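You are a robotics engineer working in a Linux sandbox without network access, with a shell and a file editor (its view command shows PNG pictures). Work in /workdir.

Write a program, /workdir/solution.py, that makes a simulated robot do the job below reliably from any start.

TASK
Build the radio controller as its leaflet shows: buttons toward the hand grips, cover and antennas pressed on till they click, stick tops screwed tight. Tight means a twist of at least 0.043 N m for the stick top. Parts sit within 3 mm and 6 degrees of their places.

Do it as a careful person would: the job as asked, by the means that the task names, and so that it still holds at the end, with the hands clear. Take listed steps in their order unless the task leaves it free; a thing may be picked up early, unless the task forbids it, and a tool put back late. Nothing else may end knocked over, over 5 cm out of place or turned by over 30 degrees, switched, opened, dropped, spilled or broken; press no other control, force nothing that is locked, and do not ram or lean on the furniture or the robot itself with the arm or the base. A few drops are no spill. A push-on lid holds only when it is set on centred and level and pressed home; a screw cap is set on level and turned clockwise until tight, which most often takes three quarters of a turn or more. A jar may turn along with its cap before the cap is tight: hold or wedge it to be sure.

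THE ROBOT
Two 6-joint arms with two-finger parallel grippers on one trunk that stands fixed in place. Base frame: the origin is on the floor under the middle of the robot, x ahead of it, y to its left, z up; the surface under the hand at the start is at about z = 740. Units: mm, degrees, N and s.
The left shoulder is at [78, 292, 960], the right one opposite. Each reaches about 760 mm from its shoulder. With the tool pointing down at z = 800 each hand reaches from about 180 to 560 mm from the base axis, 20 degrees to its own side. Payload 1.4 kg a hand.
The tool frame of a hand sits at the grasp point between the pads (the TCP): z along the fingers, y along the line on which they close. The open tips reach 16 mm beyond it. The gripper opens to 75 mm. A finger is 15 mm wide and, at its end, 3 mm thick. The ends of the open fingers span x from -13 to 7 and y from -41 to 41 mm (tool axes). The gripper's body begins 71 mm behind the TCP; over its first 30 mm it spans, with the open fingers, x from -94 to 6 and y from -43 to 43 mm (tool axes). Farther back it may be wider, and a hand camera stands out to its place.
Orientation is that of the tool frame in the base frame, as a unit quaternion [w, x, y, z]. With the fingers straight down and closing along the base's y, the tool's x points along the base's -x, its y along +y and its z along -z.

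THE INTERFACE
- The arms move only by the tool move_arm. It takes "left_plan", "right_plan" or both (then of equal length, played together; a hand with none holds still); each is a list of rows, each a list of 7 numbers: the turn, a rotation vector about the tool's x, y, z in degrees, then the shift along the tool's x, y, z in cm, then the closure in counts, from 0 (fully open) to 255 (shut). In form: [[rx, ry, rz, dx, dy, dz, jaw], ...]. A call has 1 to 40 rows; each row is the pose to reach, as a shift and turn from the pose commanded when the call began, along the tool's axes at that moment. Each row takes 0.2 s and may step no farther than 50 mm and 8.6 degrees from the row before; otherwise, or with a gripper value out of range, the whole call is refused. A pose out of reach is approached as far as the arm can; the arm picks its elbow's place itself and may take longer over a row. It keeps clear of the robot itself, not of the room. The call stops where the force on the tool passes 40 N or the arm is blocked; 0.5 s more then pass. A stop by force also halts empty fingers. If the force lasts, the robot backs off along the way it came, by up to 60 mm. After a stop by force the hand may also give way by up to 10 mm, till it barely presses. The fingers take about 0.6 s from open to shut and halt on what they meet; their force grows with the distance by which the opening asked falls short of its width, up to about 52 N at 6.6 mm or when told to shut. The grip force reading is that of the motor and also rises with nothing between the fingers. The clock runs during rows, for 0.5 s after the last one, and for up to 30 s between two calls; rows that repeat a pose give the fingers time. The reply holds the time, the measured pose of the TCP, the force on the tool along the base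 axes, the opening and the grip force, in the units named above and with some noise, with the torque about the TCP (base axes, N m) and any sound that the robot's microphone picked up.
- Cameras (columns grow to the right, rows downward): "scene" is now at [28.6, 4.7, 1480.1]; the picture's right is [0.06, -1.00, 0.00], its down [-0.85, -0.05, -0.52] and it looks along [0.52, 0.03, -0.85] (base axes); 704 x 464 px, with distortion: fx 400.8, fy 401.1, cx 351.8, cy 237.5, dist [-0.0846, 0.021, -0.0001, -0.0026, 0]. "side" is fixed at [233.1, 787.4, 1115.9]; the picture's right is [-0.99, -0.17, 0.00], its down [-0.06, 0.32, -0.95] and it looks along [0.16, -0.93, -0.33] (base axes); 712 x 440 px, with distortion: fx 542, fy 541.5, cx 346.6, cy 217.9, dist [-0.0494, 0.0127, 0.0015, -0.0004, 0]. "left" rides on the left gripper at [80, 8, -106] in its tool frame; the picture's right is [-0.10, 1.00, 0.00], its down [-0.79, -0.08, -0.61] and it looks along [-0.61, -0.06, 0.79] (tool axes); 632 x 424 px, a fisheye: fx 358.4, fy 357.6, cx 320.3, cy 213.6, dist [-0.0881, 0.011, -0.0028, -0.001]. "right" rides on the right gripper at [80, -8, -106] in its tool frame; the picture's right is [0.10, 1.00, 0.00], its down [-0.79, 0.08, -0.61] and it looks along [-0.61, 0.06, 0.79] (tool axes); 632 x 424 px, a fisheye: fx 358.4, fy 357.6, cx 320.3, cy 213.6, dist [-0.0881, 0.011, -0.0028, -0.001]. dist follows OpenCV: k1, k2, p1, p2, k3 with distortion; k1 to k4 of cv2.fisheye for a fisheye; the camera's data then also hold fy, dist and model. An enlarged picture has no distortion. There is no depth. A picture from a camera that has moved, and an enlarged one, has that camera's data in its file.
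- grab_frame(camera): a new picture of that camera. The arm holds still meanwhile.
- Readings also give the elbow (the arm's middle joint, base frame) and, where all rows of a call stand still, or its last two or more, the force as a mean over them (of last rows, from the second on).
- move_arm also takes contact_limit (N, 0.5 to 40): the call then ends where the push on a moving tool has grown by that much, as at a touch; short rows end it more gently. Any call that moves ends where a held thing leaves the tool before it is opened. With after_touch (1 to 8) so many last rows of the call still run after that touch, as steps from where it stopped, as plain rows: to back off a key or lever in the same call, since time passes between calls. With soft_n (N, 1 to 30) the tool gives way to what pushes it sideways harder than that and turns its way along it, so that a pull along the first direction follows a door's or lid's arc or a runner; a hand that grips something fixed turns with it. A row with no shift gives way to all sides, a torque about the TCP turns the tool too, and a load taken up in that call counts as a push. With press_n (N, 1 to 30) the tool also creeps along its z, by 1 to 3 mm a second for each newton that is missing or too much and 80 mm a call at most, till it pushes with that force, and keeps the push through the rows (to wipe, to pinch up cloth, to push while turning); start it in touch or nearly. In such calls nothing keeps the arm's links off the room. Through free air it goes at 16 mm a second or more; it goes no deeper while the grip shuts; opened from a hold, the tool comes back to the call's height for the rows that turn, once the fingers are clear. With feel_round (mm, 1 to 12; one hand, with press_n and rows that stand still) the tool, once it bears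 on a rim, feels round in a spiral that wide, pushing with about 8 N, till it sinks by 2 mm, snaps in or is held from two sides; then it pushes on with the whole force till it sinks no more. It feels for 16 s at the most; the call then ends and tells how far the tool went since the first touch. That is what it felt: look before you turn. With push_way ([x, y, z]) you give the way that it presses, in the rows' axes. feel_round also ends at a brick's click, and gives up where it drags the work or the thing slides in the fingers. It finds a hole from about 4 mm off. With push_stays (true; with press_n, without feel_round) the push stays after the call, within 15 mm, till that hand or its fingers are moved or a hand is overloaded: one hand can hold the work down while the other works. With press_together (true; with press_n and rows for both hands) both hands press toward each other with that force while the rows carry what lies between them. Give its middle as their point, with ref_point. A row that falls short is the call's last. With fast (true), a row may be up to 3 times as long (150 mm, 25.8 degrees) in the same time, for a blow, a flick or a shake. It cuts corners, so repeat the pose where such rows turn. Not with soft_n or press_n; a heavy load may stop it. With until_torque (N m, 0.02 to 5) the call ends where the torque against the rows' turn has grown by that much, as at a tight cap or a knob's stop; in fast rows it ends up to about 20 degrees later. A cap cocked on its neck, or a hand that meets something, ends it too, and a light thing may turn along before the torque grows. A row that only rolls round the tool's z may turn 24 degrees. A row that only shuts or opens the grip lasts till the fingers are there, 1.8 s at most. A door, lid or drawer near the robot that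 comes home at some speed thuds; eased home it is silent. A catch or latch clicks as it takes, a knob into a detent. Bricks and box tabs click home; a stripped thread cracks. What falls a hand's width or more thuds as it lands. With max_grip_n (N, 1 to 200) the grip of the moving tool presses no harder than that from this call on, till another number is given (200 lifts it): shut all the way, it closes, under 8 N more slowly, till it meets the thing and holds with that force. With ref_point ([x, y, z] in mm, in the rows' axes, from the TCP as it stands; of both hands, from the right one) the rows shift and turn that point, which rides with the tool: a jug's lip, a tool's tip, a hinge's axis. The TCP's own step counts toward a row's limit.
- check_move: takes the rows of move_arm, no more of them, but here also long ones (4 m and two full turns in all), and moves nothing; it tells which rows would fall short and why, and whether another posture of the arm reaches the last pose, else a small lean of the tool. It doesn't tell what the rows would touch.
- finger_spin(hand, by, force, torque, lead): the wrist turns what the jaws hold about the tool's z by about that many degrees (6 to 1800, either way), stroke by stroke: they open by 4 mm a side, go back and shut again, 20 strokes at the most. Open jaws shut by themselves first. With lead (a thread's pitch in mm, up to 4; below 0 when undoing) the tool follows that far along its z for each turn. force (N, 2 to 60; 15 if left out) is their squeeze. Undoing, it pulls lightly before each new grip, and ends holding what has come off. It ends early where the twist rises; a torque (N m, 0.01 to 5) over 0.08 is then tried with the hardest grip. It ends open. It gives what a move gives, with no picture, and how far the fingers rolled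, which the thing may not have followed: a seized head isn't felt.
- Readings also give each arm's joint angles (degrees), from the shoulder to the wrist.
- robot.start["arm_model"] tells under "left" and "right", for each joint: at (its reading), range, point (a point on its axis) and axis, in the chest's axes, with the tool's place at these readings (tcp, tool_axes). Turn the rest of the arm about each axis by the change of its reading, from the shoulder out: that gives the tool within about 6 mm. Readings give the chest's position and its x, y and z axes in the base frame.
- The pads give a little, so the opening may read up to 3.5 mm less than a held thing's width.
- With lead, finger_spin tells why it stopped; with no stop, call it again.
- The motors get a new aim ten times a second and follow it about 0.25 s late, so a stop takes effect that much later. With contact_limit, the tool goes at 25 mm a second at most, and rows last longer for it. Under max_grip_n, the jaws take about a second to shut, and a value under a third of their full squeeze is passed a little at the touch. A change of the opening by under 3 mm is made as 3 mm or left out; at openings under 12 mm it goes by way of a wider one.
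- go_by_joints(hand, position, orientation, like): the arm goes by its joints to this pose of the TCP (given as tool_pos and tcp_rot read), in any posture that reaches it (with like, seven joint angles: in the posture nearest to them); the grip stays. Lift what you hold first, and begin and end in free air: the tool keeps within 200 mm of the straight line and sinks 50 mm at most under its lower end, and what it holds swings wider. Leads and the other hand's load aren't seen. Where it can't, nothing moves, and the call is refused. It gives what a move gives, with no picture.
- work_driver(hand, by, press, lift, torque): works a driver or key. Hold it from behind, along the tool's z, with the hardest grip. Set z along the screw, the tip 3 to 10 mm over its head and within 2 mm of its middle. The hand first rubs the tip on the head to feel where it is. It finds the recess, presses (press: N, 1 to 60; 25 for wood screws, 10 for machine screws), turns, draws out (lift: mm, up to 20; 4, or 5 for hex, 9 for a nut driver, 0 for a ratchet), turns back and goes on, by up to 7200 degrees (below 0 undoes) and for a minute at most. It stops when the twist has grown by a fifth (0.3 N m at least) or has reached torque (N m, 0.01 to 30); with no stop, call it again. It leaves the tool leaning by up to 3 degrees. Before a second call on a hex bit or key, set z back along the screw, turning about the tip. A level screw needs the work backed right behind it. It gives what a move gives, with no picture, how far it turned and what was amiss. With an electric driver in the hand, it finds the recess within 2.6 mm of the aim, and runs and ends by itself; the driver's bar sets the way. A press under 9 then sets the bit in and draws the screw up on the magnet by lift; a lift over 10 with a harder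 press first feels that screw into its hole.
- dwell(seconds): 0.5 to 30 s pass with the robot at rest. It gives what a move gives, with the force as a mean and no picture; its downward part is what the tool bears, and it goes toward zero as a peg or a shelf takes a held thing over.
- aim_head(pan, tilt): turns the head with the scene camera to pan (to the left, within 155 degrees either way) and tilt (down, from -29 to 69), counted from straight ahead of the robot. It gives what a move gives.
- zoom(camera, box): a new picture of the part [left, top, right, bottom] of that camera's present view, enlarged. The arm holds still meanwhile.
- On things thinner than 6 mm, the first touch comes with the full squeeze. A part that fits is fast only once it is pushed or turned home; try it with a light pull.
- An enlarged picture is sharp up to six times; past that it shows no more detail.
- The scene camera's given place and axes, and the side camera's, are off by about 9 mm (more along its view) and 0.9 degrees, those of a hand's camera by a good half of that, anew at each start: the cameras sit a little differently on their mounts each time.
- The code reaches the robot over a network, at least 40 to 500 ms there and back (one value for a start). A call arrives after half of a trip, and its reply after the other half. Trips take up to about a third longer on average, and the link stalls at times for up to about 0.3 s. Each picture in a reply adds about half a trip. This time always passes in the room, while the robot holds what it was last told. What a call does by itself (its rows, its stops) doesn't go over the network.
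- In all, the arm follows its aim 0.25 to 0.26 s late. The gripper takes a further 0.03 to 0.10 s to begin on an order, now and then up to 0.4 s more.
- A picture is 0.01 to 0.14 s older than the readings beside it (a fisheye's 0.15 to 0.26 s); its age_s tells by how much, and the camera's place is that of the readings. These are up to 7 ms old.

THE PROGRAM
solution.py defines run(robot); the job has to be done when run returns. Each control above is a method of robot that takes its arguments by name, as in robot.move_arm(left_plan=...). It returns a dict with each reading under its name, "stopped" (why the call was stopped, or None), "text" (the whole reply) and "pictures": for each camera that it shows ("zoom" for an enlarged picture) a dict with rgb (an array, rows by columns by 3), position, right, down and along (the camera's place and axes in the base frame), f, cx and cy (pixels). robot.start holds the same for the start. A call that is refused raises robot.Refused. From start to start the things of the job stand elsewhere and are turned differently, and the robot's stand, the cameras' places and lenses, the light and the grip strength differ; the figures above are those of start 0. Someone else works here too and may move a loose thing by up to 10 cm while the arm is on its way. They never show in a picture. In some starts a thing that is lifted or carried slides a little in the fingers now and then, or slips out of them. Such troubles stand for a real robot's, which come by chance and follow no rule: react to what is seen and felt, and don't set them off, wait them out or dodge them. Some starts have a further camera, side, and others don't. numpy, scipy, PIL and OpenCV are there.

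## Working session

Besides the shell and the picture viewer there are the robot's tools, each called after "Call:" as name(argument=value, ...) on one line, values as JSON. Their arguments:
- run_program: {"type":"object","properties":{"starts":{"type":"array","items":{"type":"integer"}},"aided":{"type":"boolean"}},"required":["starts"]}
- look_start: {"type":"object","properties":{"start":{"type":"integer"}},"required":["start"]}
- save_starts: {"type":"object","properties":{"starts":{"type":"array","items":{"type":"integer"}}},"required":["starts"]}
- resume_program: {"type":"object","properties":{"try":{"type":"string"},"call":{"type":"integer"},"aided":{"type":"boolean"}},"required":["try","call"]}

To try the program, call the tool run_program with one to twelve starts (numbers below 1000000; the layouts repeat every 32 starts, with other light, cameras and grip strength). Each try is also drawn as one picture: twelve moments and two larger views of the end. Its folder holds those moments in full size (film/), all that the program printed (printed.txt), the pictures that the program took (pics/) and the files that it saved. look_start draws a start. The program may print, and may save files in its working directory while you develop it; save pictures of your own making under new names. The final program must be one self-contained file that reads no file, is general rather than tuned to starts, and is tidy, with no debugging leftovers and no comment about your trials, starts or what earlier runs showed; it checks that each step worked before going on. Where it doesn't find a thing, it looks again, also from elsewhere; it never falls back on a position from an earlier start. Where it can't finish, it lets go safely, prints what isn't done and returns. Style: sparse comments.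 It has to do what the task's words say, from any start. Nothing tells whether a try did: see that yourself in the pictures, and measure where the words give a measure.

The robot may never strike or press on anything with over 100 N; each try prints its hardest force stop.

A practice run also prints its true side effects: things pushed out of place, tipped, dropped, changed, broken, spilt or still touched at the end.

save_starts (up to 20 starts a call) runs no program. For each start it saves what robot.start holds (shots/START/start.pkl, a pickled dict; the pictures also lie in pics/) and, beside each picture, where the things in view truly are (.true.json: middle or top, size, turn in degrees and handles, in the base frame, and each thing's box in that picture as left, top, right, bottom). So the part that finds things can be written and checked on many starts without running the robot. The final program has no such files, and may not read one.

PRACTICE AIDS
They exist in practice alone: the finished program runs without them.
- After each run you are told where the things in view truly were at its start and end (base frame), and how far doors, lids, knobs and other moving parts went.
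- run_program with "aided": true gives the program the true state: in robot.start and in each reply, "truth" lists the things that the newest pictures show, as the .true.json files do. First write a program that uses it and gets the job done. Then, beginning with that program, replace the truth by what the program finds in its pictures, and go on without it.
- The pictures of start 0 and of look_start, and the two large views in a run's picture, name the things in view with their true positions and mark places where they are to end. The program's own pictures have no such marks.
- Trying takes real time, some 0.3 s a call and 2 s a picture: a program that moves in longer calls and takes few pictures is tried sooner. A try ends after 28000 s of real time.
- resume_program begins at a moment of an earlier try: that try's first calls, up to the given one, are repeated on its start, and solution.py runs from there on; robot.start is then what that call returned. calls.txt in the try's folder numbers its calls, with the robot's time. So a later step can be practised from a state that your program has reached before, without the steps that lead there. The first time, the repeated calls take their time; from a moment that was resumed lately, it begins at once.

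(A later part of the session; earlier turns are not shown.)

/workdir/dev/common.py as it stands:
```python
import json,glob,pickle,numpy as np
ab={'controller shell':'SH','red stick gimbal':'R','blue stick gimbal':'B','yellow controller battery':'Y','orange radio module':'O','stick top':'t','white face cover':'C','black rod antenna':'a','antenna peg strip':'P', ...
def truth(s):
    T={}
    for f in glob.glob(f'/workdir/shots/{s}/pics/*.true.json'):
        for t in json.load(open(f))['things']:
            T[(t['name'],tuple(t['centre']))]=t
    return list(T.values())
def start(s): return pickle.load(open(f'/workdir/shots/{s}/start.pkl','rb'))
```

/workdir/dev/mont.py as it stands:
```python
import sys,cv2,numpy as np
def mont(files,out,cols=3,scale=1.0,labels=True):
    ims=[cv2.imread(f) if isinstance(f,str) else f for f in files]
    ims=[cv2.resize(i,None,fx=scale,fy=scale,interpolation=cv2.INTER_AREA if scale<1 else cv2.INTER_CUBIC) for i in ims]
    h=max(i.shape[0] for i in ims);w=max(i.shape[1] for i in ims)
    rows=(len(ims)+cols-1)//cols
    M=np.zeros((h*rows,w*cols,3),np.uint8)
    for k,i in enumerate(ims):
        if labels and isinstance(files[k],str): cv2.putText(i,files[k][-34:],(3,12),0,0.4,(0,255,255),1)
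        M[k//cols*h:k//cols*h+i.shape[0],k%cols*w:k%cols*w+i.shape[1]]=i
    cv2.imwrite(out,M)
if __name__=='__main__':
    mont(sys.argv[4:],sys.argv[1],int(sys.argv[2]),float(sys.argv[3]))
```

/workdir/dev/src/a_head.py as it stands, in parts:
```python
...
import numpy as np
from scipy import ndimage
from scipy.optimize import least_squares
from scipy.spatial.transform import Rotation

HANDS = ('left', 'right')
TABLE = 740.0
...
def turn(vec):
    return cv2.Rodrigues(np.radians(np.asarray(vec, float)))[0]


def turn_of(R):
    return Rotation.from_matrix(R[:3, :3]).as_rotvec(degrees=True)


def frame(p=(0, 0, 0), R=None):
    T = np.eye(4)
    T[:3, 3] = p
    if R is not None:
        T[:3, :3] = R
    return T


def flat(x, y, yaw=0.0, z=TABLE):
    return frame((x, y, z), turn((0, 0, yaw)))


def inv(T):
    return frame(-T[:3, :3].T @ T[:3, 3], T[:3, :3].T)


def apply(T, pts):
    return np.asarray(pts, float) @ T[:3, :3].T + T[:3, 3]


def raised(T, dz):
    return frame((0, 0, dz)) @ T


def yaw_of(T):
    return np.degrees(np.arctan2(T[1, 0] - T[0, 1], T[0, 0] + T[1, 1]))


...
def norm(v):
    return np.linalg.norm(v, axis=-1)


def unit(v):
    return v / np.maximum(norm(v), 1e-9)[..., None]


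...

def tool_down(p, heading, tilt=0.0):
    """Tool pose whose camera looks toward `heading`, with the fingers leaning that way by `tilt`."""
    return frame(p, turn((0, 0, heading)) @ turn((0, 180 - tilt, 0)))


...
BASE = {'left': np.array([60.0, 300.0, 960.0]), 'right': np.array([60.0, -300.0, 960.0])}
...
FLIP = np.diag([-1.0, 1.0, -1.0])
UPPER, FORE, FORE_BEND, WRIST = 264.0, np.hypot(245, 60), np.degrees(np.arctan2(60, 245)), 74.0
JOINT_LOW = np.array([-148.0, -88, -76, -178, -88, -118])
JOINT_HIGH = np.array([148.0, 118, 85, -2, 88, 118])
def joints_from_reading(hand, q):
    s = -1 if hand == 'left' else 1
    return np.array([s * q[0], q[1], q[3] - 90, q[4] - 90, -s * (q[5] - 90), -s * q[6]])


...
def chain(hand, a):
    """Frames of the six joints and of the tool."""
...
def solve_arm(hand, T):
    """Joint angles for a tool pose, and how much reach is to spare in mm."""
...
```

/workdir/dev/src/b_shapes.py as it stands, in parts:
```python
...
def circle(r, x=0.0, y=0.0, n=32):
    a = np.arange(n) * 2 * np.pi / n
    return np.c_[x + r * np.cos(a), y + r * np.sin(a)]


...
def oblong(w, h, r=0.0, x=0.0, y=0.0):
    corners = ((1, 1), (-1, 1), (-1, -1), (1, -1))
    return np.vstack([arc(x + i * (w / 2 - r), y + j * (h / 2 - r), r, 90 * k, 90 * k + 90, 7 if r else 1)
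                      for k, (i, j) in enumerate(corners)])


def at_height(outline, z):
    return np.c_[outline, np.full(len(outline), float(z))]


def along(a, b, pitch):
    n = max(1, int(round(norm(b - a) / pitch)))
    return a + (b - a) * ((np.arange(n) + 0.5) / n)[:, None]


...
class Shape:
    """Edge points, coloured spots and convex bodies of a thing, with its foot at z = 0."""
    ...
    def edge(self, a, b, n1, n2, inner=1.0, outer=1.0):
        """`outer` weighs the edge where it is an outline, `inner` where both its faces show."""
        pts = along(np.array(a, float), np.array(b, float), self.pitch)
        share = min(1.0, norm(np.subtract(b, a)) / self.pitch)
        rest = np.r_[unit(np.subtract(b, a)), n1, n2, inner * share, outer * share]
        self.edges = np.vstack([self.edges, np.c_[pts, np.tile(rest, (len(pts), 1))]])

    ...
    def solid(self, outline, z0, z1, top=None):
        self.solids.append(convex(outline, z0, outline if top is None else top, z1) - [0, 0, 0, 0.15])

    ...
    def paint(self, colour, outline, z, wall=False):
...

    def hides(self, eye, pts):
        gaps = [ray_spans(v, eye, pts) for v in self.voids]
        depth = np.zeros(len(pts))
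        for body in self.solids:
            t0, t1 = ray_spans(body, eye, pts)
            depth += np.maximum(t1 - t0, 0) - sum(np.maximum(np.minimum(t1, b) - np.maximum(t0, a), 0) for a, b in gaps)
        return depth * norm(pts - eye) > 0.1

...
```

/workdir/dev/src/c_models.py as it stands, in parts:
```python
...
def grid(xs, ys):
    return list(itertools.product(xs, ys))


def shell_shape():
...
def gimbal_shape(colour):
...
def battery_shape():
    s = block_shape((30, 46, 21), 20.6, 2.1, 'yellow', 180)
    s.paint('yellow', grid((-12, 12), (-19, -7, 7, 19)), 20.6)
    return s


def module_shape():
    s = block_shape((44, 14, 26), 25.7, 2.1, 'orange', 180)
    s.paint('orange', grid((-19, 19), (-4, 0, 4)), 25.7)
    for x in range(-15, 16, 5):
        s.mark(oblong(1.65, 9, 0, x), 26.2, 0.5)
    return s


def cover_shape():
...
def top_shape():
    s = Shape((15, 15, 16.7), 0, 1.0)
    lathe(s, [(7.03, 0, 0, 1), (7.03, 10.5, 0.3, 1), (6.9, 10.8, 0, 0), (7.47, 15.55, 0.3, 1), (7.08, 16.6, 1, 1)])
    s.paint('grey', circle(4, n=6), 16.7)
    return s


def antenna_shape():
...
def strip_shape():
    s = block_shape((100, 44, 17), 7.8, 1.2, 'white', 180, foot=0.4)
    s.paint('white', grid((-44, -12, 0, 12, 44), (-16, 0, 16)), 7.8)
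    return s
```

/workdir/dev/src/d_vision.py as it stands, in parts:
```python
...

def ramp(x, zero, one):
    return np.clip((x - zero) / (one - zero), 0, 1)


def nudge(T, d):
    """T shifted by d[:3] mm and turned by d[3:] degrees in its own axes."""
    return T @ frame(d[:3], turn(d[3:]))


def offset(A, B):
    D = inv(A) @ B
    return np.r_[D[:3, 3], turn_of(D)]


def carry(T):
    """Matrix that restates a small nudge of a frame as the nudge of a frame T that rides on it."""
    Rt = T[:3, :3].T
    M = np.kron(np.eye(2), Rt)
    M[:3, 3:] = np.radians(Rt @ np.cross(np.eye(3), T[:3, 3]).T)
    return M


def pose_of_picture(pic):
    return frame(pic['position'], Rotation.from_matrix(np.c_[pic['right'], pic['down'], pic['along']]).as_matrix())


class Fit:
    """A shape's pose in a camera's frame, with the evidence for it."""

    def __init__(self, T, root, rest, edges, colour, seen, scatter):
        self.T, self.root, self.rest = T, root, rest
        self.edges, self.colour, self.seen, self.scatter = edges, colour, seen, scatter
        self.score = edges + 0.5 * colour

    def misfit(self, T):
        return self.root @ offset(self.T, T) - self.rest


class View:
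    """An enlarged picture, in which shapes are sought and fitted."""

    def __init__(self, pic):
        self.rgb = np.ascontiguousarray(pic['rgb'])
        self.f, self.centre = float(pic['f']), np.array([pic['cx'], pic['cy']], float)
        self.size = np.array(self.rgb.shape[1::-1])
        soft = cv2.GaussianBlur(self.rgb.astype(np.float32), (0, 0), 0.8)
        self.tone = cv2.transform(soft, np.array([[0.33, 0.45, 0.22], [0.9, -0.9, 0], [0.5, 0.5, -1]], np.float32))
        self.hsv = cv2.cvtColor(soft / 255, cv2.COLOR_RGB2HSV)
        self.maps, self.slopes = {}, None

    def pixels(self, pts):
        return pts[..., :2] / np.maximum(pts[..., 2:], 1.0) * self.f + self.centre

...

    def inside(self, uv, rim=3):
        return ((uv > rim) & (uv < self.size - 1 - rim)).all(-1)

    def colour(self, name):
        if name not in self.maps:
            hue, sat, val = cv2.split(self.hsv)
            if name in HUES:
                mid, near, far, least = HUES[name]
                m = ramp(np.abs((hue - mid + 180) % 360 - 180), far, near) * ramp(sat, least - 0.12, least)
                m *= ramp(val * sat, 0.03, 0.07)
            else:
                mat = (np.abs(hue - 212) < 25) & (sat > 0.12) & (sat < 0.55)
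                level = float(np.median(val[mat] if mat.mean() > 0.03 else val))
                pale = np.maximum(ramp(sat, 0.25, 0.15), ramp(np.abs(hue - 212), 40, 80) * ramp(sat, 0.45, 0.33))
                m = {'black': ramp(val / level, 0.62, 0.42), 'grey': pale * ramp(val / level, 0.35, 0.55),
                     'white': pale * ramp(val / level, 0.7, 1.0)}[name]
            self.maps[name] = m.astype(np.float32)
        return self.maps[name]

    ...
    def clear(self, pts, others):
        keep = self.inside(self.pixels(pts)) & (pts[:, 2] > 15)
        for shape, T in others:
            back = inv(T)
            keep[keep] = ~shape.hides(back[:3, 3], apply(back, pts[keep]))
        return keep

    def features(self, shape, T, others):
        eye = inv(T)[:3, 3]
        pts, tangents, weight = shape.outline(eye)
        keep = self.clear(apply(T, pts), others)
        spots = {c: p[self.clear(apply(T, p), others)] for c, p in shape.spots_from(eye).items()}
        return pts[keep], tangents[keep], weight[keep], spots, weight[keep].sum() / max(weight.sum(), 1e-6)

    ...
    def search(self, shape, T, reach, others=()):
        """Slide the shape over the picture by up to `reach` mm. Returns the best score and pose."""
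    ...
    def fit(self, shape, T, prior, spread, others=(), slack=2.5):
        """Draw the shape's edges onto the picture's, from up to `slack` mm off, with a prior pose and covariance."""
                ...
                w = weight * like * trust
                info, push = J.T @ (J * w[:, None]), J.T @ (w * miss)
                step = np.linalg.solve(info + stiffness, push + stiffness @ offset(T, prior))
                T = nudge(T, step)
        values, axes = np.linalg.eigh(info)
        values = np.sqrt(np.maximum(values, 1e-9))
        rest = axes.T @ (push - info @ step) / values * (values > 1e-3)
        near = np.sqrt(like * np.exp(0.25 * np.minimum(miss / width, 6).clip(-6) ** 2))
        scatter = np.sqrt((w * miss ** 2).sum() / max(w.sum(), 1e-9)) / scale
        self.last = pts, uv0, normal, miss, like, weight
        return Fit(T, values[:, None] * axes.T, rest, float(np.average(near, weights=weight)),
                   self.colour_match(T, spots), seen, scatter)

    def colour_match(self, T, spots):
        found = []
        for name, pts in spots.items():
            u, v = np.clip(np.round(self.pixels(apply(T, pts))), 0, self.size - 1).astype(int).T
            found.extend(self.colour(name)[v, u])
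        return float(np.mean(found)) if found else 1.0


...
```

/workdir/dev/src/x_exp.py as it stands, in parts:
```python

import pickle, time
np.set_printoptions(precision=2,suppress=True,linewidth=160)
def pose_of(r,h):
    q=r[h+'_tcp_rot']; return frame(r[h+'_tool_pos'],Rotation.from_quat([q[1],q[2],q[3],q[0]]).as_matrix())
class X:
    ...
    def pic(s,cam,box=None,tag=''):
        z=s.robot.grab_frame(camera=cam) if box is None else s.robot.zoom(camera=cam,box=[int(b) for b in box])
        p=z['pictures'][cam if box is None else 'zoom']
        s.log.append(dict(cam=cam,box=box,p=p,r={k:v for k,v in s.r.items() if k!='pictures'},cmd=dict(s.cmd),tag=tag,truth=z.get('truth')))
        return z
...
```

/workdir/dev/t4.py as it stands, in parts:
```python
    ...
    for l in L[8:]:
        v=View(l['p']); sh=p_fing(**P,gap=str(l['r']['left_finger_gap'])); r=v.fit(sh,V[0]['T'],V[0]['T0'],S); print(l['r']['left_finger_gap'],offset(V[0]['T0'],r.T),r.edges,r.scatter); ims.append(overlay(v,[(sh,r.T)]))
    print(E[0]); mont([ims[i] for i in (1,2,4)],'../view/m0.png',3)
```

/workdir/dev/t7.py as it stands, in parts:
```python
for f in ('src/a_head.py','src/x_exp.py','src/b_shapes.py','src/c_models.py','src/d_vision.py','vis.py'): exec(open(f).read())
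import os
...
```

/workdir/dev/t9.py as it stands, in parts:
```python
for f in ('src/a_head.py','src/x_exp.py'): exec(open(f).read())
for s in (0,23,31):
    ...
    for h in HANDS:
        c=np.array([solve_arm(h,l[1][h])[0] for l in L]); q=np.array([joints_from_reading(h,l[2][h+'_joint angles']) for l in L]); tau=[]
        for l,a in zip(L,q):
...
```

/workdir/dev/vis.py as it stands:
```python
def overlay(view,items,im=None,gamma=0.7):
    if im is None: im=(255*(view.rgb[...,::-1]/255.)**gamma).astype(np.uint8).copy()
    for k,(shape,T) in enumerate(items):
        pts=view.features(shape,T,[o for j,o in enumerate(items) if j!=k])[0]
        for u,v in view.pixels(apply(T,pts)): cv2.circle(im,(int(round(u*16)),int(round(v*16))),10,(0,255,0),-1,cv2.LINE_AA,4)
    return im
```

```bash
cd /workdir/dev; python3 - <<'EOF'
import re
p='src/a_head.py'; s=open(p).read()
s=s.replace("from scipy import ndimage\nfrom scipy.optimize import least_squares\n","from scipy.linalg import block_diag\nfrom scipy.spatial import ConvexHull\n")
s=s.replace("JOINT_LOW =","JOINT_AXES = (2, 1, 1, 1, 0, 2)\nJOINT_LOW =")
s=s.replace('''def tool_down(''','''def ramp(x, zero, one):
    return np.clip((x - zero) / (one - zero), 0, 1)


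def nudge(T, d):
    """T shifted by d[:3] mm and turned by d[3:] degrees in its own axes."""
    return T @ frame(d[:3], turn(d[3:]))


def offset(A, B):
    D = inv(A) @ B
    return np.r_[D[:3, 3], turn_of(D)]


def carry(T):
    """Matrix that restates a small nudge of a frame as the nudge of a frame T that rides on it."""
    Rt, (x, y, z) = T[:3, :3].T, T[:3, 3]
    M = np.zeros((6, 6))
    M[:3, :3] = M[3:, 3:] = Rt
    M[:3, 3:] = np.radians(Rt @ [[0, z, -y], [-z, 0, x], [y, -x, 0]])
    return M


def tool_down(''')
open(p,'w').write(s)

p='src/x_exp.py'; s=open(p).read()
s=s.replace("import pickle, time","import pickle, time\nfrom scipy.optimize import least_squares"); open(p,'w').write(s)

p='src/d_vision.py'; s=open(p).read()
s=s[:s.index("def ramp")]+s[s.index("def pose_of_picture"):]
s=s.replace('''    """An enlarged picture, in which shapes are sought and fitted."""

    def __init__(self, pic):
        self.rgb = np.ascontiguousarray(pic['rgb'])
''','''    """A picture without distortion, in which shapes are sought and fitted."""

    def __init__(self, pic, gains=(1, 1, 1)):
        self.rgb = np.ascontiguousarray(pic['rgb'])
''')
s=s.replace("soft = cv2.GaussianBlur(self.rgb.astype(np.float32), (0, 0), 0.8)","""self.filled = cv2.erode(pic.get('filled', np.ones(self.rgb.shape[:2], np.uint8)), np.ones((9, 9), np.uint8),
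                                borderValue=0) > 0
        soft = cv2.GaussianBlur(self.rgb * np.float32(gains), (0, 0), 0.8)""")
s=s.replace('''    def inside(self, uv, rim=3):
        return ((uv > rim) & (uv < self.size - 1 - rim)).all(-1)
''','''    def read(self, layer, pts):
        uv = np.clip(self.pixels(pts) + 0.5, 0, self.size - 1).astype(int)
        return layer[uv[..., 1], uv[..., 0]]
''')
s=s.replace("keep = self.inside(self.pixels(pts)) & (pts[:, 2] > 15)","keep = self.read(self.filled, pts) & (pts[:, 2] > 15)")
s=s.replace('''            else:
                mat = (np.abs(hue - 212) < 25) & (sat > 0.12) & (sat < 0.55)
''','''            elif name == 'mat':
                m = ramp(np.abs(hue - 213), 26, 16) * ramp(sat, 0.12, 0.19) * ramp(sat, 0.56, 0.48) * ramp(val, 0.1, 0.16)
            else:
                mat = self.colour('mat') > 0.5
''')
s=s.replace("ramp(sat, 0.25, 0.15), ramp","ramp(sat, 0.22, 0.13), ramp")
s=s.replace("self.maps[name] = m.astype(np.float32)","self.maps[name] = (m * self.filled).astype(np.float32)")
s=s.replace("        self.last = pts, uv0, normal, miss, like, weight\n","")
s=s.replace('''        found = []
        for name, pts in spots.items():
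            u, v = np.clip(np.round(self.pixels(apply(T, pts))), 0, self.size - 1).astype(int).T
            found.extend(self.colour(name)[v, u])
        return float(np.mean(found)) if found else 1.0
''','''        found = [v for name, pts in spots.items() for v in self.read(self.colour(name), apply(T, pts))]
        return float(np.mean(found)) if found else 1.0

    def patches(self, name):
        """Rays through the patches of a colour, with the solid angles that they fill."""
        _, _, stats, middles = cv2.connectedComponentsWithStats((self.colour(name) > 0.5).astype(np.uint8))
        rays = self.rays(middles[1:])
        return [(unit(r), area / self.f ** 2 / norm(r) ** 3) for r, area in zip(rays, stats[1:, 4]) if area >= 6]
''')
open(p,'w').write(s)

p='src/b_shapes.py'; s=open(p).read()
s=s.replace('''    def hides(self, eye, pts):
''','''    def distance(self, pts):
        return np.min([(pts @ body[:, :3].T - body[:, 3]).max(1) for body in self.solids], 0)

    def hides(self, eye, pts):
''')
open(p,'w').write(s)
EOF
cat >> src/c_models.py <<'EOF'


def leaflet_shape():
    s = Shape((420, 390, 265), 360, 8.0)
    page = frame(R=turn((62, 0, 0)))
    lines = [((-210, h), (210, h)) for h in (0, 95, 181, 297)] + [((x, 0), (x, 297)) for x in (-210, 210)]
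    for a, b in lines + [((0, 8), (0, 267))]:
        s.edge(apply(page, (*a, 0)), apply(page, (*b, 0)), page[:3, 2], page[:3, 2])
    s.solid(oblong(420, 195, 0, 0, 99), 0, 265, oblong(420, 52, 0, 0, 169))
    sheet = grid(np.linspace(-195, 195, 7), (14, 90, 180)) + grid((-195, 195), (40, 65, 120, 150, 220, 280))
    s.spots['white'] = np.c_[apply(page, at_height(sheet, 0)), np.tile(page[:3, 2], (len(sheet), 1))]
    beside = apply(page, at_height(grid((-228, 228), (0, 25, 50, 80, 110, 150, 200)), 0))
    s.spots['mat'] = np.c_[beside, np.tile(page[:3, 2], (len(beside), 1))]
    s.paint('mat', grid(np.linspace(-200, 200, 11), (-16,)), 0)
    return s


# A finger from its tip backward: z, x of its slanted edge, thickness.
FINGER = np.array([(16, -5, 2.84), (-1.1, -23, 5.8), (-20, -52, 15.0), (-42, -100, 29.0)])
FINGER_EDGE, TIP = 6.3, 16.0


def span(x0, x1, y0, y1):
    return oblong(abs(x1 - x0), abs(y1 - y0), 0, (x0 + x1) / 2, (y0 + y1) / 2)


def fingertips_shape(gap):
    s = Shape((20, gap + 12, 0), 360, 1.0)
    for side in (-1, 1):
        def trace(points, weight=1.0):
            points = (np.array(points) + [0, gap / 2, 0]) * [1, side, 1]
            for a, b in zip(points, points[1:]):
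                s.edge(a, b, (1, 0, 0), (1, 0, 0), weight)
        trace([(FINGER_EDGE, thick, z) for z, _, thick in FINGER[:2]])
        trace([(FINGER_EDGE, 0, TIP), (FINGER_EDGE, FINGER[0, 2], TIP)], 3.0)
        trace([(FINGER_EDGE, 0, TIP), (-5, 0, TIP), (-22, 0.78, 0), (-50, 4.4, -19)])
    return s


def gripper_shape(gap, spare):
    s = Shape((400, 400, 0), 360, 1.0)
    for side in (-1, 1):
        cuts = [span(x - spare, FINGER_EDGE + spare, side * (gap / 2 - spare), side * (gap / 2 + thick + spare))
                for _, x, thick in FINGER]
        for k in range(3):
            s.solid(cuts[k + 1], FINGER[k + 1, 0], FINGER[k, 0] + spare, cuts[k])
    s.solid(span(-96 - spare, 8 + spare, -46 - spare, 46 + spare), -72, -41 + spare)
    s.solid(circle(38 + spare, -44, 0, 8), -260, -71)
    s.solid(span(-20, 108, -22, 22), -138, -102) if spare > 2 else None
    return s


def fence(outline, z, pitch):
    ring = at_height(outline, z)
    return np.vstack([ring] + [along(a, b, pitch) for a, b in zip(ring, np.roll(ring, -1, 0)) if norm(b - a) > pitch])


FINGER_SKIN = np.vstack([fence(span(np.interp(-z, -FINGER[:, 0], FINGER[:, 1]), FINGER_EDGE,
                                    0, np.interp(-z, -FINGER[:, 0], FINGER[:, 2])), z, 6 if z > -12 else 10)
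                         for z in (16, 12, 8, 3, -3, -10, -17, -25, -33, -41)])
BODY_SKIN = np.vstack([at_height(grid(np.linspace(-95, 6, 11), np.linspace(-45, 45, 11)), -42),
                       fence(span(-95, 6, -45, 45), -70, 14)]
                      + [at_height(circle(36, -44, 0, 12), z) for z in (-95, -130, -170, -200)]
                      + [along(np.array([0.0, 0, -120]), np.array([75.0, 0, -116]), 9)])
CAMERA_SKIN = {hand: apply(frame((90, 9 * side, -120), turn((0, 0, 5.7 * side)) @ turn((0, -37.5, 0))),
                           list(itertools.product((-12.5, 0, 12.5), repeat=3))) for hand, side in zip(HANDS, (1, -1))}


def gripper_skin(hand, gap):
    finger = FINGER_SKIN + [0, gap / 2, 0]
    return np.vstack([finger, finger * [1, -1, 1], BODY_SKIN, CAMERA_SKIN[hand]])
EOF
sed -i '/if spare > 2 else None/d' src/c_models.py
cat > src/e_belief.py <<'EOF'


# ------------------------------------------------------------------ belief

def spread_of(shift, tilt):
    return np.diag(np.r_[np.ones(3) * shift, np.ones(3) * tilt] ** 2)


def spread_in(T, shift, tilt):
    """Covariance in a frame's own axes, for deviations given in the axes in which it has the pose T."""
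    M = carry(frame(R=T[:3, :3]))
    return M @ spread_of(shift, tilt) @ M.T


class Node:
    """A frame that rides on another one at a roughly known pose."""

    def __init__(self, parent=None, T=np.eye(4)):
        self.parent, self.T, self.at = parent, T, slice(0, 0)

    def pose(self):
        return self.parent.pose() @ self.T if self.parent else self.T

    def slope(self, n):
        if not self.parent:
            return np.zeros((6, n))
        J = carry(self.T) @ self.parent.slope(n)
        J[:, self.at] += np.eye(6)
        return J

    def shift(self, d):
        self.T = nudge(self.T, d)


class Arm(Node):
    """The true tool frame: the readings plus joint offsets, joint play, sag and a shift of the whole."""
    PLAY = np.array([0.11, 0.13, 0.11, 0.2, 0.25, 0.25])

    def __init__(self, hand):
        super().__init__()
        self.hand, self.errors, self.links = hand, np.zeros(21), None
        self.joints, self.rounding, self.gap, self.force = None, None, None, None

    def prior(self):
        ahead = solve_arm(self.hand, tool_down(BASE[self.hand] + (340, 0, -100), 0))[0]
        A = np.diag(np.r_[0.6, 0.6, 0.6, 3, 3, 3, self.PLAY, 0.2, 0.25, 0.1, 1, 0.7, 0.2, 3, 3, 3])
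        A[18:, :6] = -FLIP @ self.levers(chain(self.hand, ahead))[:3] @ A[:6, :6]
        return A @ A.T

    def read(self, reply):
        self.joints = joints_from_reading(self.hand, reply[self.hand + '_joint angles'])
        self.rounding = reply[self.hand + '_tool_pos'] - chain(self.hand, self.joints)[-1][:3, 3]
        self.gap, self.force = reply[self.hand + '_finger_gap'], np.array(reply[self.hand + '_force'])
        self.links = None

    @staticmethod
    def loads(a):
        pitch, roll = np.radians([a[1:4].sum(), a[4]])
        return np.array([a[0] / 60, (a[1] - 30) / 30, a[2] / 30, np.sin(pitch), np.sin(roll), a[5] / 90])

    @staticmethod
    def levers(links):
        return np.array([carry(inv(T) @ links[-1])[:, 3 + k] for T, k in zip(links, JOINT_AXES)]).T

    def bend(self, a):
        return self.errors[:6] + self.errors[6:12] + self.errors[12:18] * self.loads(a)

    def pose(self):
        if self.links is None:
            shift = frame(self.errors[18:] + self.rounding)
            self.links = [shift @ T for T in chain(self.hand, self.joints + self.bend(self.joints))]
        return self.links[-1]

    def slope(self, n):
        J, R = np.zeros((6, n)), self.pose()[:3, :3]
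        levers = self.levers(self.links)
        J[:, self.at] = np.hstack([levers, levers, levers * self.loads(self.joints), np.vstack([R.T, 0 * R])])
        return J

    def shift(self, d):
        self.errors, self.links = self.errors + d, None

    def joints_for(self, T):
        """Joint readings that truly put the tool at T, and the reach to spare."""
        a, spare = solve_arm(self.hand, frame(-self.errors[18:]) @ T)
        return a - self.bend(a - self.bend(a)), spare


class Belief:
    """Kalman filter over all nodes."""

    def __init__(self):
        self.nodes, self.P = [], np.zeros((0, 0))

    def add(self, node, spread):
        node.at = slice(len(self.P), len(self.P) + len(spread))
        self.P = block_diag(self.P, spread) if self.nodes else spread
        self.nodes.append(node)
        return node

    def relative(self, a, b):
        T, n = inv(a.pose()) @ b.pose(), len(self.P)
        return T, b.slope(n) - carry(T) @ a.slope(n)

    def expect(self, a, b):
        T, J = self.relative(a, b)
        return T, J @ self.P @ J.T

    def surprise(self, a, b, fit):
        T, S = self.expect(a, b)
        r = fit.misfit(T)
        return r @ np.linalg.solve(fit.root @ S @ fit.root.T + np.eye(len(r)), r)

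    def observe(self, a, b, fit):
        total = np.zeros(len(self.P))
        for _ in range(3):
            T, J = self.relative(a, b)
            H = fit.root @ J
            K = np.linalg.solve(H @ self.P @ H.T + np.eye(len(H)), H @ self.P).T
            step = K @ (H @ total - fit.misfit(T)) - total
            total += step
            for node in self.nodes:
                node.shift(step[node.at])
        A = np.eye(len(self.P)) - K @ H
        self.P = A @ self.P @ A.T + K @ K.T

    def attach(self, node, parent):
        A = np.eye(len(self.P))
        node.T, A[node.at] = self.relative(parent, node)
        node.parent, self.P = parent, A @ self.P @ A.T

    def put(self, node, parent, T, spread):
        node.parent, node.T = parent, T
        self.P[node.at] = self.P[:, node.at] = 0
        self.loosen(node, spread)

    def loosen(self, node, spread):
        self.P[node.at, node.at] += spread

    def shake(self, arm, keep):
        """After a move only the share `keep` of the joints' play is as before."""
        play = np.arange(6, 12) + arm.at.start
        self.P[play] *= keep
        self.P[:, play] *= keep
        self.P[play, play] += (1 - keep ** 2) * arm.PLAY ** 2
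        arm.shift(np.r_[np.zeros(6), (keep - 1) * arm.errors[6:12], np.zeros(9)])
EOF
python3 - <<'EOF'
p='/workdir/dev/src/d_vision.py'; s=open(p).read()
s=s.replace("def __init__(self, T, root, rest, edges, colour, seen, scatter):","def __init__(self, T, root, rest=0.0, edges=1.0, colour=1.0, seen=1.0):")
s=s.replace("self.edges, self.colour, self.seen, self.scatter = edges, colour, seen, scatter","self.edges, self.colour, self.seen = edges, colour, seen")
s=s.replace("""        scatter = np.sqrt((w * miss ** 2).sum() / max(w.sum(), 1e-9)) / scale
        return Fit(T, values[:, None] * axes.T, rest, float(np.average(near, weights=weight)),
                   self.colour_match(T, spots), seen, scatter)""","""        return Fit(T, CAUTION * values[:, None] * axes.T, CAUTION * rest, float(np.average(near, weights=weight)),
                   self.colour_match(T, spots), seen)""")
s=s.replace("def pose_of_picture","CAUTION = 0.5\n\n\ndef pose_of_picture")
open(p,'w').write(s)
EOF
python3 -c "
from common import *
st=start(0)
for c,p in st['pictures'].items(): print(c,{k:v for k,v in p.items() if k!='rgb'})
print(st.keys())
import collections
print(collections.Counter((c,p.get('model'),len(p.get('dist',[])),p['rgb'].shape) for s in list(range(36))+[39,40,52,59,61,64,1000,1001,5002] for c,p in start(s)['pictures'].items()))
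"
```

```text
scene {'position': array([  28.6,    4.7, 1480.1]), 'right': array([ 0.0631, -0.998 ,  0.    ]), 'down': array([-0.8529, -0.0539, -0.5193]), 'along': array([ 0.5183,  0.0328, -0.8546]), 'f': 400.8, 'cx': 351.8, 'cy': 237.5, 'fy': 401.1, 'dist': array([-0.0846,  0.021 , -0.0001, -0.0026,  0.    ]), 'model': 'radial', 'age_s': 0.029}
right {'position': array([ 234.6, -120.4, 1097.2]), 'right': array([-0.1027,  0.9947,  0.0034]), 'down': array([0.7884, 0.0793, 0.61  ]), 'along': array([ 0.6065,  0.0654, -0.7924]), 'f': 358.4, 'cx': 320.3, 'cy': 213.6, 'fy': 357.6, 'dist': array([-0.0881,  0.011 , -0.0028, -0.001 ]), 'model': 'fisheye', 'age_s': 0.211}
left {'position': array([ 203.4,  185.9, 1108.6]), 'right': array([ 0.0967,  0.9953, -0.0056]), 'down': array([ 0.7855, -0.0728,  0.6147]), 'along': array([ 0.6113, -0.0639, -0.7888]), 'f': 358.4, 'cx': 320.3, 'cy': 213.6, 'fy': 357.6, 'dist': array([-0.0881,  0.011 , -0.0028, -0.001 ]), 'model': 'fisheye', 'age_s': 0.222}
side {'position': array([ 233.1,  787.4, 1115.9]), 'right': array([-0.9853, -0.1705,  0.    ]), 'down': array([-0.0557,  0.3215, -0.9453]), 'along': array([ 0.1612, -0.9314, -0.3263]), 'f': 542.0, 'cx': 346.6, 'cy': 217.9, 'fy': 541.5, 'dist': array([-0.0494,  0.0127,  0.0015, -0.0004,  0.    ]), 'model': 'radial', 'age_s': 0.06}
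dict_keys(['stopped', 'text', 't', 'left_tool_pos', 'left_tcp_rot', 'left_force', 'left_moment', 'left_finger_gap', 'left_grip_force', 'left_joint angles', 'left_elbow', 'right_tool_pos', 'right_tcp_rot', 'right_force', 'right_moment', 'right_finger_gap', 'right_grip_force', 'right_joint angles', 'right_elbow', 'chest position', 'chest axes', 'head pan, tilt', 'pictures', 'arm_model'])
Counter({('scene', 'radial', 5, (464, 704, 3)): 45, ('right', 'fisheye', 4, (424, 632, 3)): 45, ('left', 'fisheye', 4, (424, 632, 3)): 45, ('side', 'radial', 5, (440, 712, 3)): 45})
```

```bash
cd /workdir/dev; cat > src/f_world.py <<'EOF'


# ------------------------------------------------------------------- world

SHAPES = {'shell': shell_shape(), 'cover': cover_shape(), 'red': gimbal_shape('red'), 'blue': gimbal_shape('blue'),
          'battery': battery_shape(), 'module': module_shape(), 'strip': strip_shape(), 'antenna': antenna_shape(),
          'top': top_shape(), 'leaflet': leaflet_shape()}
STRIP_TOP = 8.0
TABLE_SPOTS = at_height(grid(np.arange(100, 1000, 20), np.arange(-700, 700, 20)), TABLE)


class Thing(Node):
    def __init__(self, kind, room):
        super().__init__(room)
        self.kind, self.shape = kind, SHAPES[kind]
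        self.found = self.built = False

    def middle(self):
        return apply(self.pose(), self.shape.middle)


class World(Belief):
    def __init__(self, start):
        super().__init__()
        self.room, self.arms, self.cameras = Node(), {hand: Arm(hand) for hand in HANDS}, {}
        for arm in self.arms.values():
            self.add(arm, arm.prior()).read(start)
        for name, pic in start['pictures'].items():
            mount = self.arms.get(name, self.room)
            spread = spread_of(4.5, 0.45) if name in HANDS else spread_of(7, 0.6)
            self.cameras[name] = self.add(Node(mount, inv(mount.pose()) @ pose_of_picture(pic)), spread)
        self.things = [self.add(Thing(kind, self.room), np.eye(6))
                       for kind in SHAPES for _ in range(2 if kind in ('antenna', 'top') else 1)]
        self.shell = self.things[0]
        self.mat = np.zeros(len(TABLE_SPOTS), bool)

    def all(self, kind):
        return [t for t in self.things if t.kind == kind]

    def held(self, hand):
        return next((t for t in self.things if t.parent is self.arms[hand]), None)

    def stand(self, thing, T, shift, yaw):
        self.put(thing, self.room, T, spread_in(T, (shift, shift, 0.1), (0.05, 0.05, yaw)))
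        thing.found = True

    def jostle(self, thing, shift, yaw):
        self.loosen(thing, spread_in(thing.pose(), (shift, shift, 0), (0, 0, yaw)))

    def lose(self, thing):
        self.attach(thing, self.room)
        thing.found = False
EOF
cat > src/g_eyes.py <<'EOF'


# -------------------------------------------------------------------- eyes

# Colour of the patch that gives a thing away, its least and greatest width, and its height.
TELLS = {'cover': ('teal', 12, 40, 14), 'red': ('red', 20, 62, 16), 'blue': ('blue', 20, 62, 16),
         'battery': ('yellow', 18, 58, 12), 'module': ('orange', 14, 50, 14), 'strip': ('white', 28, 85, 6),
         'antenna': ('orange', 3, 12, 17.7 + STRIP_TOP), 'top': ('grey', 7, 26, 9)}
LEAFLET_PLACES = np.array([flat(x, y, np.degrees(np.arctan2(y, x)) - 90 + yaw)[:3] for yaw in range(-42, 43, 6)
                           for x, y in grid(range(260, 780, 20), range(-600, 600, 20))], np.float32)


def distort(lens, pts):
    K = np.array([[lens['f'], 0, lens['cx']], [0, lens.get('fy', lens['f']), lens['cy']], [0, 0, 1]])
    project = cv2.fisheye.projectPoints if lens.get('model') == 'fisheye' else cv2.projectPoints
    dist = np.array(lens.get('dist', np.zeros(5)), float)
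    return project(np.array(pts, float).reshape(1, -1, 3), np.zeros(3), np.zeros(3), K, dist)[0].reshape(-1, 2)


def straighten(pic):
    h, w = pic['rgb'].shape[:2]
    f, w = (0.85 * pic['f'], int(1.3 * w)) if pic.get('model') == 'fisheye' else (pic['f'], w)
    w, h = w // 8 * 8, h // 8 * 8
    u, v = np.meshgrid(np.arange(3.5, w, 8) - w / 2, np.arange(3.5, h, 8) - h / 2)
    where = distort(pic, np.dstack([u, v, np.full_like(u, f)])).reshape(*u.shape, 2)
    where = cv2.resize(where.astype(np.float32), (w, h))
    return dict(rgb=cv2.remap(pic['rgb'], where, None, cv2.INTER_LINEAR), f=f, cx=w / 2, cy=h / 2,
                filled=cv2.remap(np.ones(pic['rgb'].shape[:2], np.uint8), where, None, cv2.INTER_NEAREST))


def white_gains(rgb):
    px = cv2.blur(rgb, (5, 5))[::3, ::3].reshape(-1, 3) + 1.0
    pale = px[(px.max(1) < 251) & (px.max(1) < 1.12 * px[:, 0]) & (px.min(1) > 0.7 * px.max(1))]
    if len(pale) < 100:
        return np.ones(3)
    white = np.median(pale[pale.min(1) >= np.percentile(pale.min(1), 94)], 0)
    return white.mean() / white


def convincing(fit, edges=0.5, seen=0.25):
    return fit is not None and fit.edges > edges and fit.colour > 0.35 and fit.seen > seen


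class Eyes:
    def __init__(self, robot, world):
        self.robot, self.world, self.lenses = robot, world, robot.start['pictures']
        self.gains = {name: white_gains(pic['rgb']) for name, pic in self.lenses.items()}

    def view(self, name, pic):
        return View(pic, self.world.cameras[name], self.gains[name])

    def wide(self, name):
        return self.view(name, straighten(self.robot.grab_frame(camera=name)['pictures'][name]))

    def zoom(self, name, point, radius):
        """An enlarged view of a ball in the room, or None if the camera doesn't face it."""
        lens, c = self.lenses[name], apply(inv(self.world.cameras[name].pose()), point)
        if c[2] < 0.5 * norm(c):
            return None
        size = np.array(lens['rgb'].shape[1::-1])
        across = unit(np.cross(c, (0, 1, 0)))
        rim = c + circle(min(radius, 0.55 * c[2]), n=12) @ np.array([across, np.cross(unit(c), across)])
        uv = distort(lens, rim)
        middle, half = (uv.max(0) + uv.min(0)) / 2, np.maximum(np.ptp(uv, axis=0) / 2, size / 11)
        low, high = np.clip([middle - half, middle + half], 0, size)
        if (high - low < half).any():
            return None
        reply = self.robot.zoom(camera=name, box=[int(v) for v in (*low, *high)])
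        return self.view(name, reply['pictures']['zoom'])

    def calibrate(self, hand):
        """Learn where a hand's camera sits from the fingertips in its picture."""
        world, arm = self.world, self.world.arms[hand]
        view, shape = self.zoom(hand, arm.pose()[:3, 3], arm.gap / 2 + 28), fingertips_shape(arm.gap)
        T, S = world.expect(view.camera, arm)
        depths = (-2, -1, 0, 1, 2) if S[1, 1] > 4 else (0,)
        starts = [view.search(shape, frame((0, 0, 5 * k)) @ T, 3 * S[1, 1] ** 0.5 + 1)[1] for k in depths]
        fits = [fit for start in starts if convincing(fit := view.fit(shape, start, T, S))]
        if fits:
            world.observe(view.camera, arm, max(fits, key=lambda fit: fit.edges))
        return bool(fits)

    def occluders(self, view, thing, T):
        back, middle, out = inv(view.camera.pose()), apply(T, thing.shape.middle), []
        bodies = [(t.shape, t.pose()) for t in self.world.things if t.found and t is not thing]
        bodies += [(gripper_shape(a.gap, 0.7 if a is view.camera.parent else 5), a.pose()) for a in self.world.arms.values()]
        for shape, pose in bodies:
            c = apply(back @ pose, shape.middle)
            if norm(c - middle * np.clip(c @ middle / (middle @ middle), 0, 1)) < shape.radius + thing.shape.radius:
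                out.append((shape, back @ pose))
        return out

    def match(self, view, thing, starts, reach, spread, prior=None):
        others = self.occluders(view, thing, starts[len(starts) // 2])
        if reach > 3:
            ranked = sorted((view.search(thing.shape, T, reach, others) for T in starts), key=lambda found: -found[0])
            starts = [T for score, T in ranked[:3] if score > 0.85 * ranked[0][0]]
        best = None
        for T in starts:
            fit = view.fit(thing.shape, T, T if prior is None else prior, spread, others, 1.6 + 0.04 * thing.shape.radius)
            if fit and (best is None or fit.score > best.score):
                best = fit
        return best

    def measure(self, view, thing, extra=0.0):
        T, S = self.world.expect(view.camera, thing)
        S, shape = S + extra, thing.shape
        step = np.degrees(6 / shape.radius)
        n = int(min(2.5 * S[5, 5] ** 0.5, shape.period / 2) / step + 0.5)
        starts = [T @ flat(0, 0, step * k, 0) for k in range(-n, n + 1)]
        return self.match(view, thing, starts, 2.5 * np.trace(S[:3, :3]) ** 0.5, S, T)

    def shows(self, view, thing):
        T = self.world.relative(view.camera, thing)[0]
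        return view.features(thing.shape, T, self.occluders(view, thing, T))[4]

    def track(self, view, thing):
        """Fit a thing where it is expected, or else a little off that place."""
        world = self.world
        if view is None or not thing.found:
            return None
        fit = self.measure(view, thing)
        if not convincing(fit, 0.62) or world.surprise(view.camera, thing, fit) > 30:
            held = isinstance(thing.parent, Arm)
            extra = spread_in(thing.T, (3, 0.7, 3), (1.5, 6, 1.5)) if held else spread_in(thing.T, (5, 5, 0.3), (0.3, 0.3, 5))
            other = self.measure(view, thing, extra)
            if convincing(other, 0.55, 0.35) and (fit is None or other.score > fit.score + 0.06
                                                  or world.surprise(view.camera, thing, fit) > 30):
                fit = other
                world.loosen(thing, extra)
        if not convincing(fit) or world.surprise(view.camera, thing, fit) > 60:
            return None
        world.observe(view.camera, thing, fit)
        return fit

    def on_table(self, view, colour, least, most, height):
        C, out = view.camera.pose(), []
        for ray, angle in view.patches(colour):
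            ray = C[:3, :3] @ ray
            distance = (C[2, 3] - TABLE - height) / max(-ray[2], 1e-3)
            p = C[:3, 3] + distance * ray
            if least < distance * angle ** 0.5 < most and p[0] > 100 and min(norm(p - b) for b in BASE.values()) < 880:
                out.append((angle, p))
        return [p for _, p in sorted(out, key=lambda found: -found[0])]

    def hints(self, view, thing):
        """Places on the mat, as poses, where a view suggests that a thing may be."""
        if thing.kind == 'shell':
            reds, blues = (self.on_table(view, colour, 14, 62, 8) for colour in ('red', 'blue'))
            places = [flat(*(r + b)[:2] / 2, np.degrees(np.arctan2(*(b - r)[1::-1])))
                      for r in reds for b in blues if 68 < norm(b - r) < 118]
        else:
            places = [flat(*p[:2]) for p in self.on_table(view, *TELLS[thing.kind])]
        taken = [t for t in self.world.things if t.found and {t.kind, thing.kind} != {'strip', 'antenna'}]
        back, eye, out = inv(view.camera.pose()), view.camera.pose()[:3, 3], []
        for T in places:
            ring = apply(back @ T, at_height(circle(norm(thing.shape.size[:2]) / 2 + 14, n=24), 0))
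            around = view.read(view.colour('mat'), ring).mean()
            if around > 0.25 and not any(t.shape.hides(apply(inv(t.pose()), eye), apply(inv(t.pose()) @ T, [(0, 0, 4)]))
                                         or t.kind == thing.kind and norm((t.pose() - T)[:2, 3]) < 14 for t in taken):
                out.append((around, T))
        return [T for _, T in sorted(out, key=lambda found: -found[0])[:4]]

    def identify(self, view, thing, place):
        """Test whether a thing stands about there, and if so enter it in the world."""
        world, shape = self.world, thing.shape
        step = min(15.0, np.degrees(13 / shape.radius))
        yaws = (-6, 0, 6) if thing.kind == 'shell' else np.arange(0, max(shape.period, 1), step)
        strip = world.all('strip')[0]
        if thing.kind == 'antenna' and not (strip.found and norm((strip.pose() - place)[:2, 3]) > 55):
            place = raised(place, STRIP_TOP)
        world.stand(thing, place, 60, 60)
        T, S = world.expect(view.camera, thing)
        ranges = (-0.08, 0, 0.08) if S[3, 3] + S[4, 4] > 3 else (0,)
        starts = [frame(k * T[:3, 3]) @ T @ flat(0, 0, yaw, 0) for k in ranges for yaw in yaws]
        fit = self.match(view, thing, starts, 6 + 0.2 * shape.radius, S)
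        thing.found = convincing(fit, 0.55, 0.5) and fit.score > 0.9
        if thing.found:
            pose = view.camera.pose() @ fit.T
            world.stand(thing, flat(*pose[:2, 3], yaw_of(pose), place[2, 3]), 60, 60)
            thing.found = world.surprise(view.camera, thing, fit) < 40
        if thing.found:
            world.observe(view.camera, thing, fit)
        return thing.found

    def find_leaflet(self, view):
        world, leaflet = self.world, self.world.all('leaflet')[0]
        back, scores = inv(view.camera.pose()).astype(np.float32), 0
        contrast = cv2.blur(view.colour('white') - view.colour('mat'), (5, 5))
        for sign, spots in zip((1, -1), leaflet.shape.spots.values()):
            pts = np.swapaxes(LEAFLET_PLACES @ np.c_[spots[:, :3], np.ones(len(spots))].T.astype(np.float32), 1, 2)
            scores += sign * view.read(contrast, pts @ back[:3, :3].T + back[:3, 3]).mean(1)
        if scores.max() > self.leaflet_score:
            self.leaflet_score = scores.max()
            best = LEAFLET_PLACES[scores.argmax()]
            world.stand(leaflet, flat(*best[:2, 3], yaw_of(best)), 12, 3)
            self.track(view, leaflet)

    def scan(self, name):
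        """Look over all that a camera sees: check the things that are known and seek the others."""
        world, view = self.world, self.wide(name)
        for thing in world.things[:2]:
            if thing.found and not thing.built and self.shows(view, thing) > 0.5:
                self.track(self.zoom(name, thing.middle(), 1.5 * thing.shape.radius), thing)
        for thing in world.things[:-1]:
            for place in [] if thing.found else self.hints(view, thing):
                close = self.zoom(name, apply(place, thing.shape.middle), 1.15 * thing.shape.radius + 14)
                if close and self.identify(close, thing, place):
                    break
        if world.expect(view.camera, world.room)[1][3, 3] < 1:
            self.find_leaflet(view)
            mat = cv2.erode(view.colour('mat'), np.ones((5, 5), np.uint8))
            world.mat |= view.read(mat, apply(inv(view.camera.pose()), TABLE_SPOTS)) > 0.8
EOF
python3 - <<'EOF'
p='/workdir/dev/src/d_vision.py'; s=open(p).read()
s=s.replace("""def __init__(self, pic, gains=(1, 1, 1)):
        self.rgb = np.ascontiguousarray(pic['rgb'])""","""def __init__(self, pic, camera, gains):
        self.rgb, self.camera = np.ascontiguousarray(pic['rgb']), camera""")
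open(p,'w').write(s)
p='/workdir/dev/src/g_eyes.py'; s=open(p).read()
s=s.replace("in self.lenses.items()}\n","in self.lenses.items()}\n        self.leaflet_score = 0.7\n")
open(p,'w').write(s)
EOF
python3 --version; ls ../runs/007_start31/pics | head -8; cat ../runs/007_start31/pics/$(ls ../runs/007_start31/pics | grep json | tail -2 | head -1) | head -c 600; grep -h -o "[^\"]*approached[^\"]*" -r ../runs/*/printed.txt | head -3; grep -h STOP ../runs/*/printed.txt | head -3
```

```text
Python 3.13.15
000_left.json
000_left.png
000_right.json
000_right.png
000_scene.json
000_scene.png
000_side.json
000_side.png
{"position": [239.6, -436.9, 906.2], "right": [-0.8825, 0.4701, -0.0145], "down": [0.3631, 0.7006, 0.6142], "along": [0.2989, 0.5369, -0.789], "f": 1329.5, "cx": 312.9, "cy": 355.0, "age_s": 0.233}
```

```bash
cd /workdir/dev; cat > lib.py <<'EOF'
import glob,os,pickle,time,sys
for f in sorted(glob.glob('/workdir/dev/src/[a-w]_*.py')): exec(compile(open(f).read(),f,'exec'))
exec(open('/workdir/dev/vis.py').read())
np.set_printoptions(precision=2,suppress=True,linewidth=170)
from mont import mont
from common import truth,start,ab
EOF
python3 - <<'EOF'
exec(open('lib.py').read())
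ims=[]
for s in (0,27,23,13):
  for z in (740,0):
    p=start(s)['pictures']['scene']; C=pose_of_picture(p)
    X,Y=np.meshgrid(np.arange(1200,-100,-3),np.arange(700,-900,-3),indexing='ij')
    P=apply(inv(C),np.dstack([X,Y,0*X+z])); uv=distort(p,P).reshape(*X.shape,2).astype('f4'); uv[P[...,2]<0.55*norm(P)]=-1
    im=cv2.remap(p['rgb'][...,::-1].copy(),uv,None,cv2.INTER_LINEAR)
    for x in range(0,1200,200): cv2.line(im,(0,(1200-x)//3),(600,(1200-x)//3),(0,255,255) if x==0 else (0,120,0))
    for y in range(-800,700,200): cv2.line(im,((700-y)//3,0),((700-y)//3,600),(0,255,255) if y==0 else (0,120,0))
    ims.append(im)
mont(ims[::2]+ims[1::2],'../view/m0.png',4,0.85)
EOF
```

```text
(no output)
```

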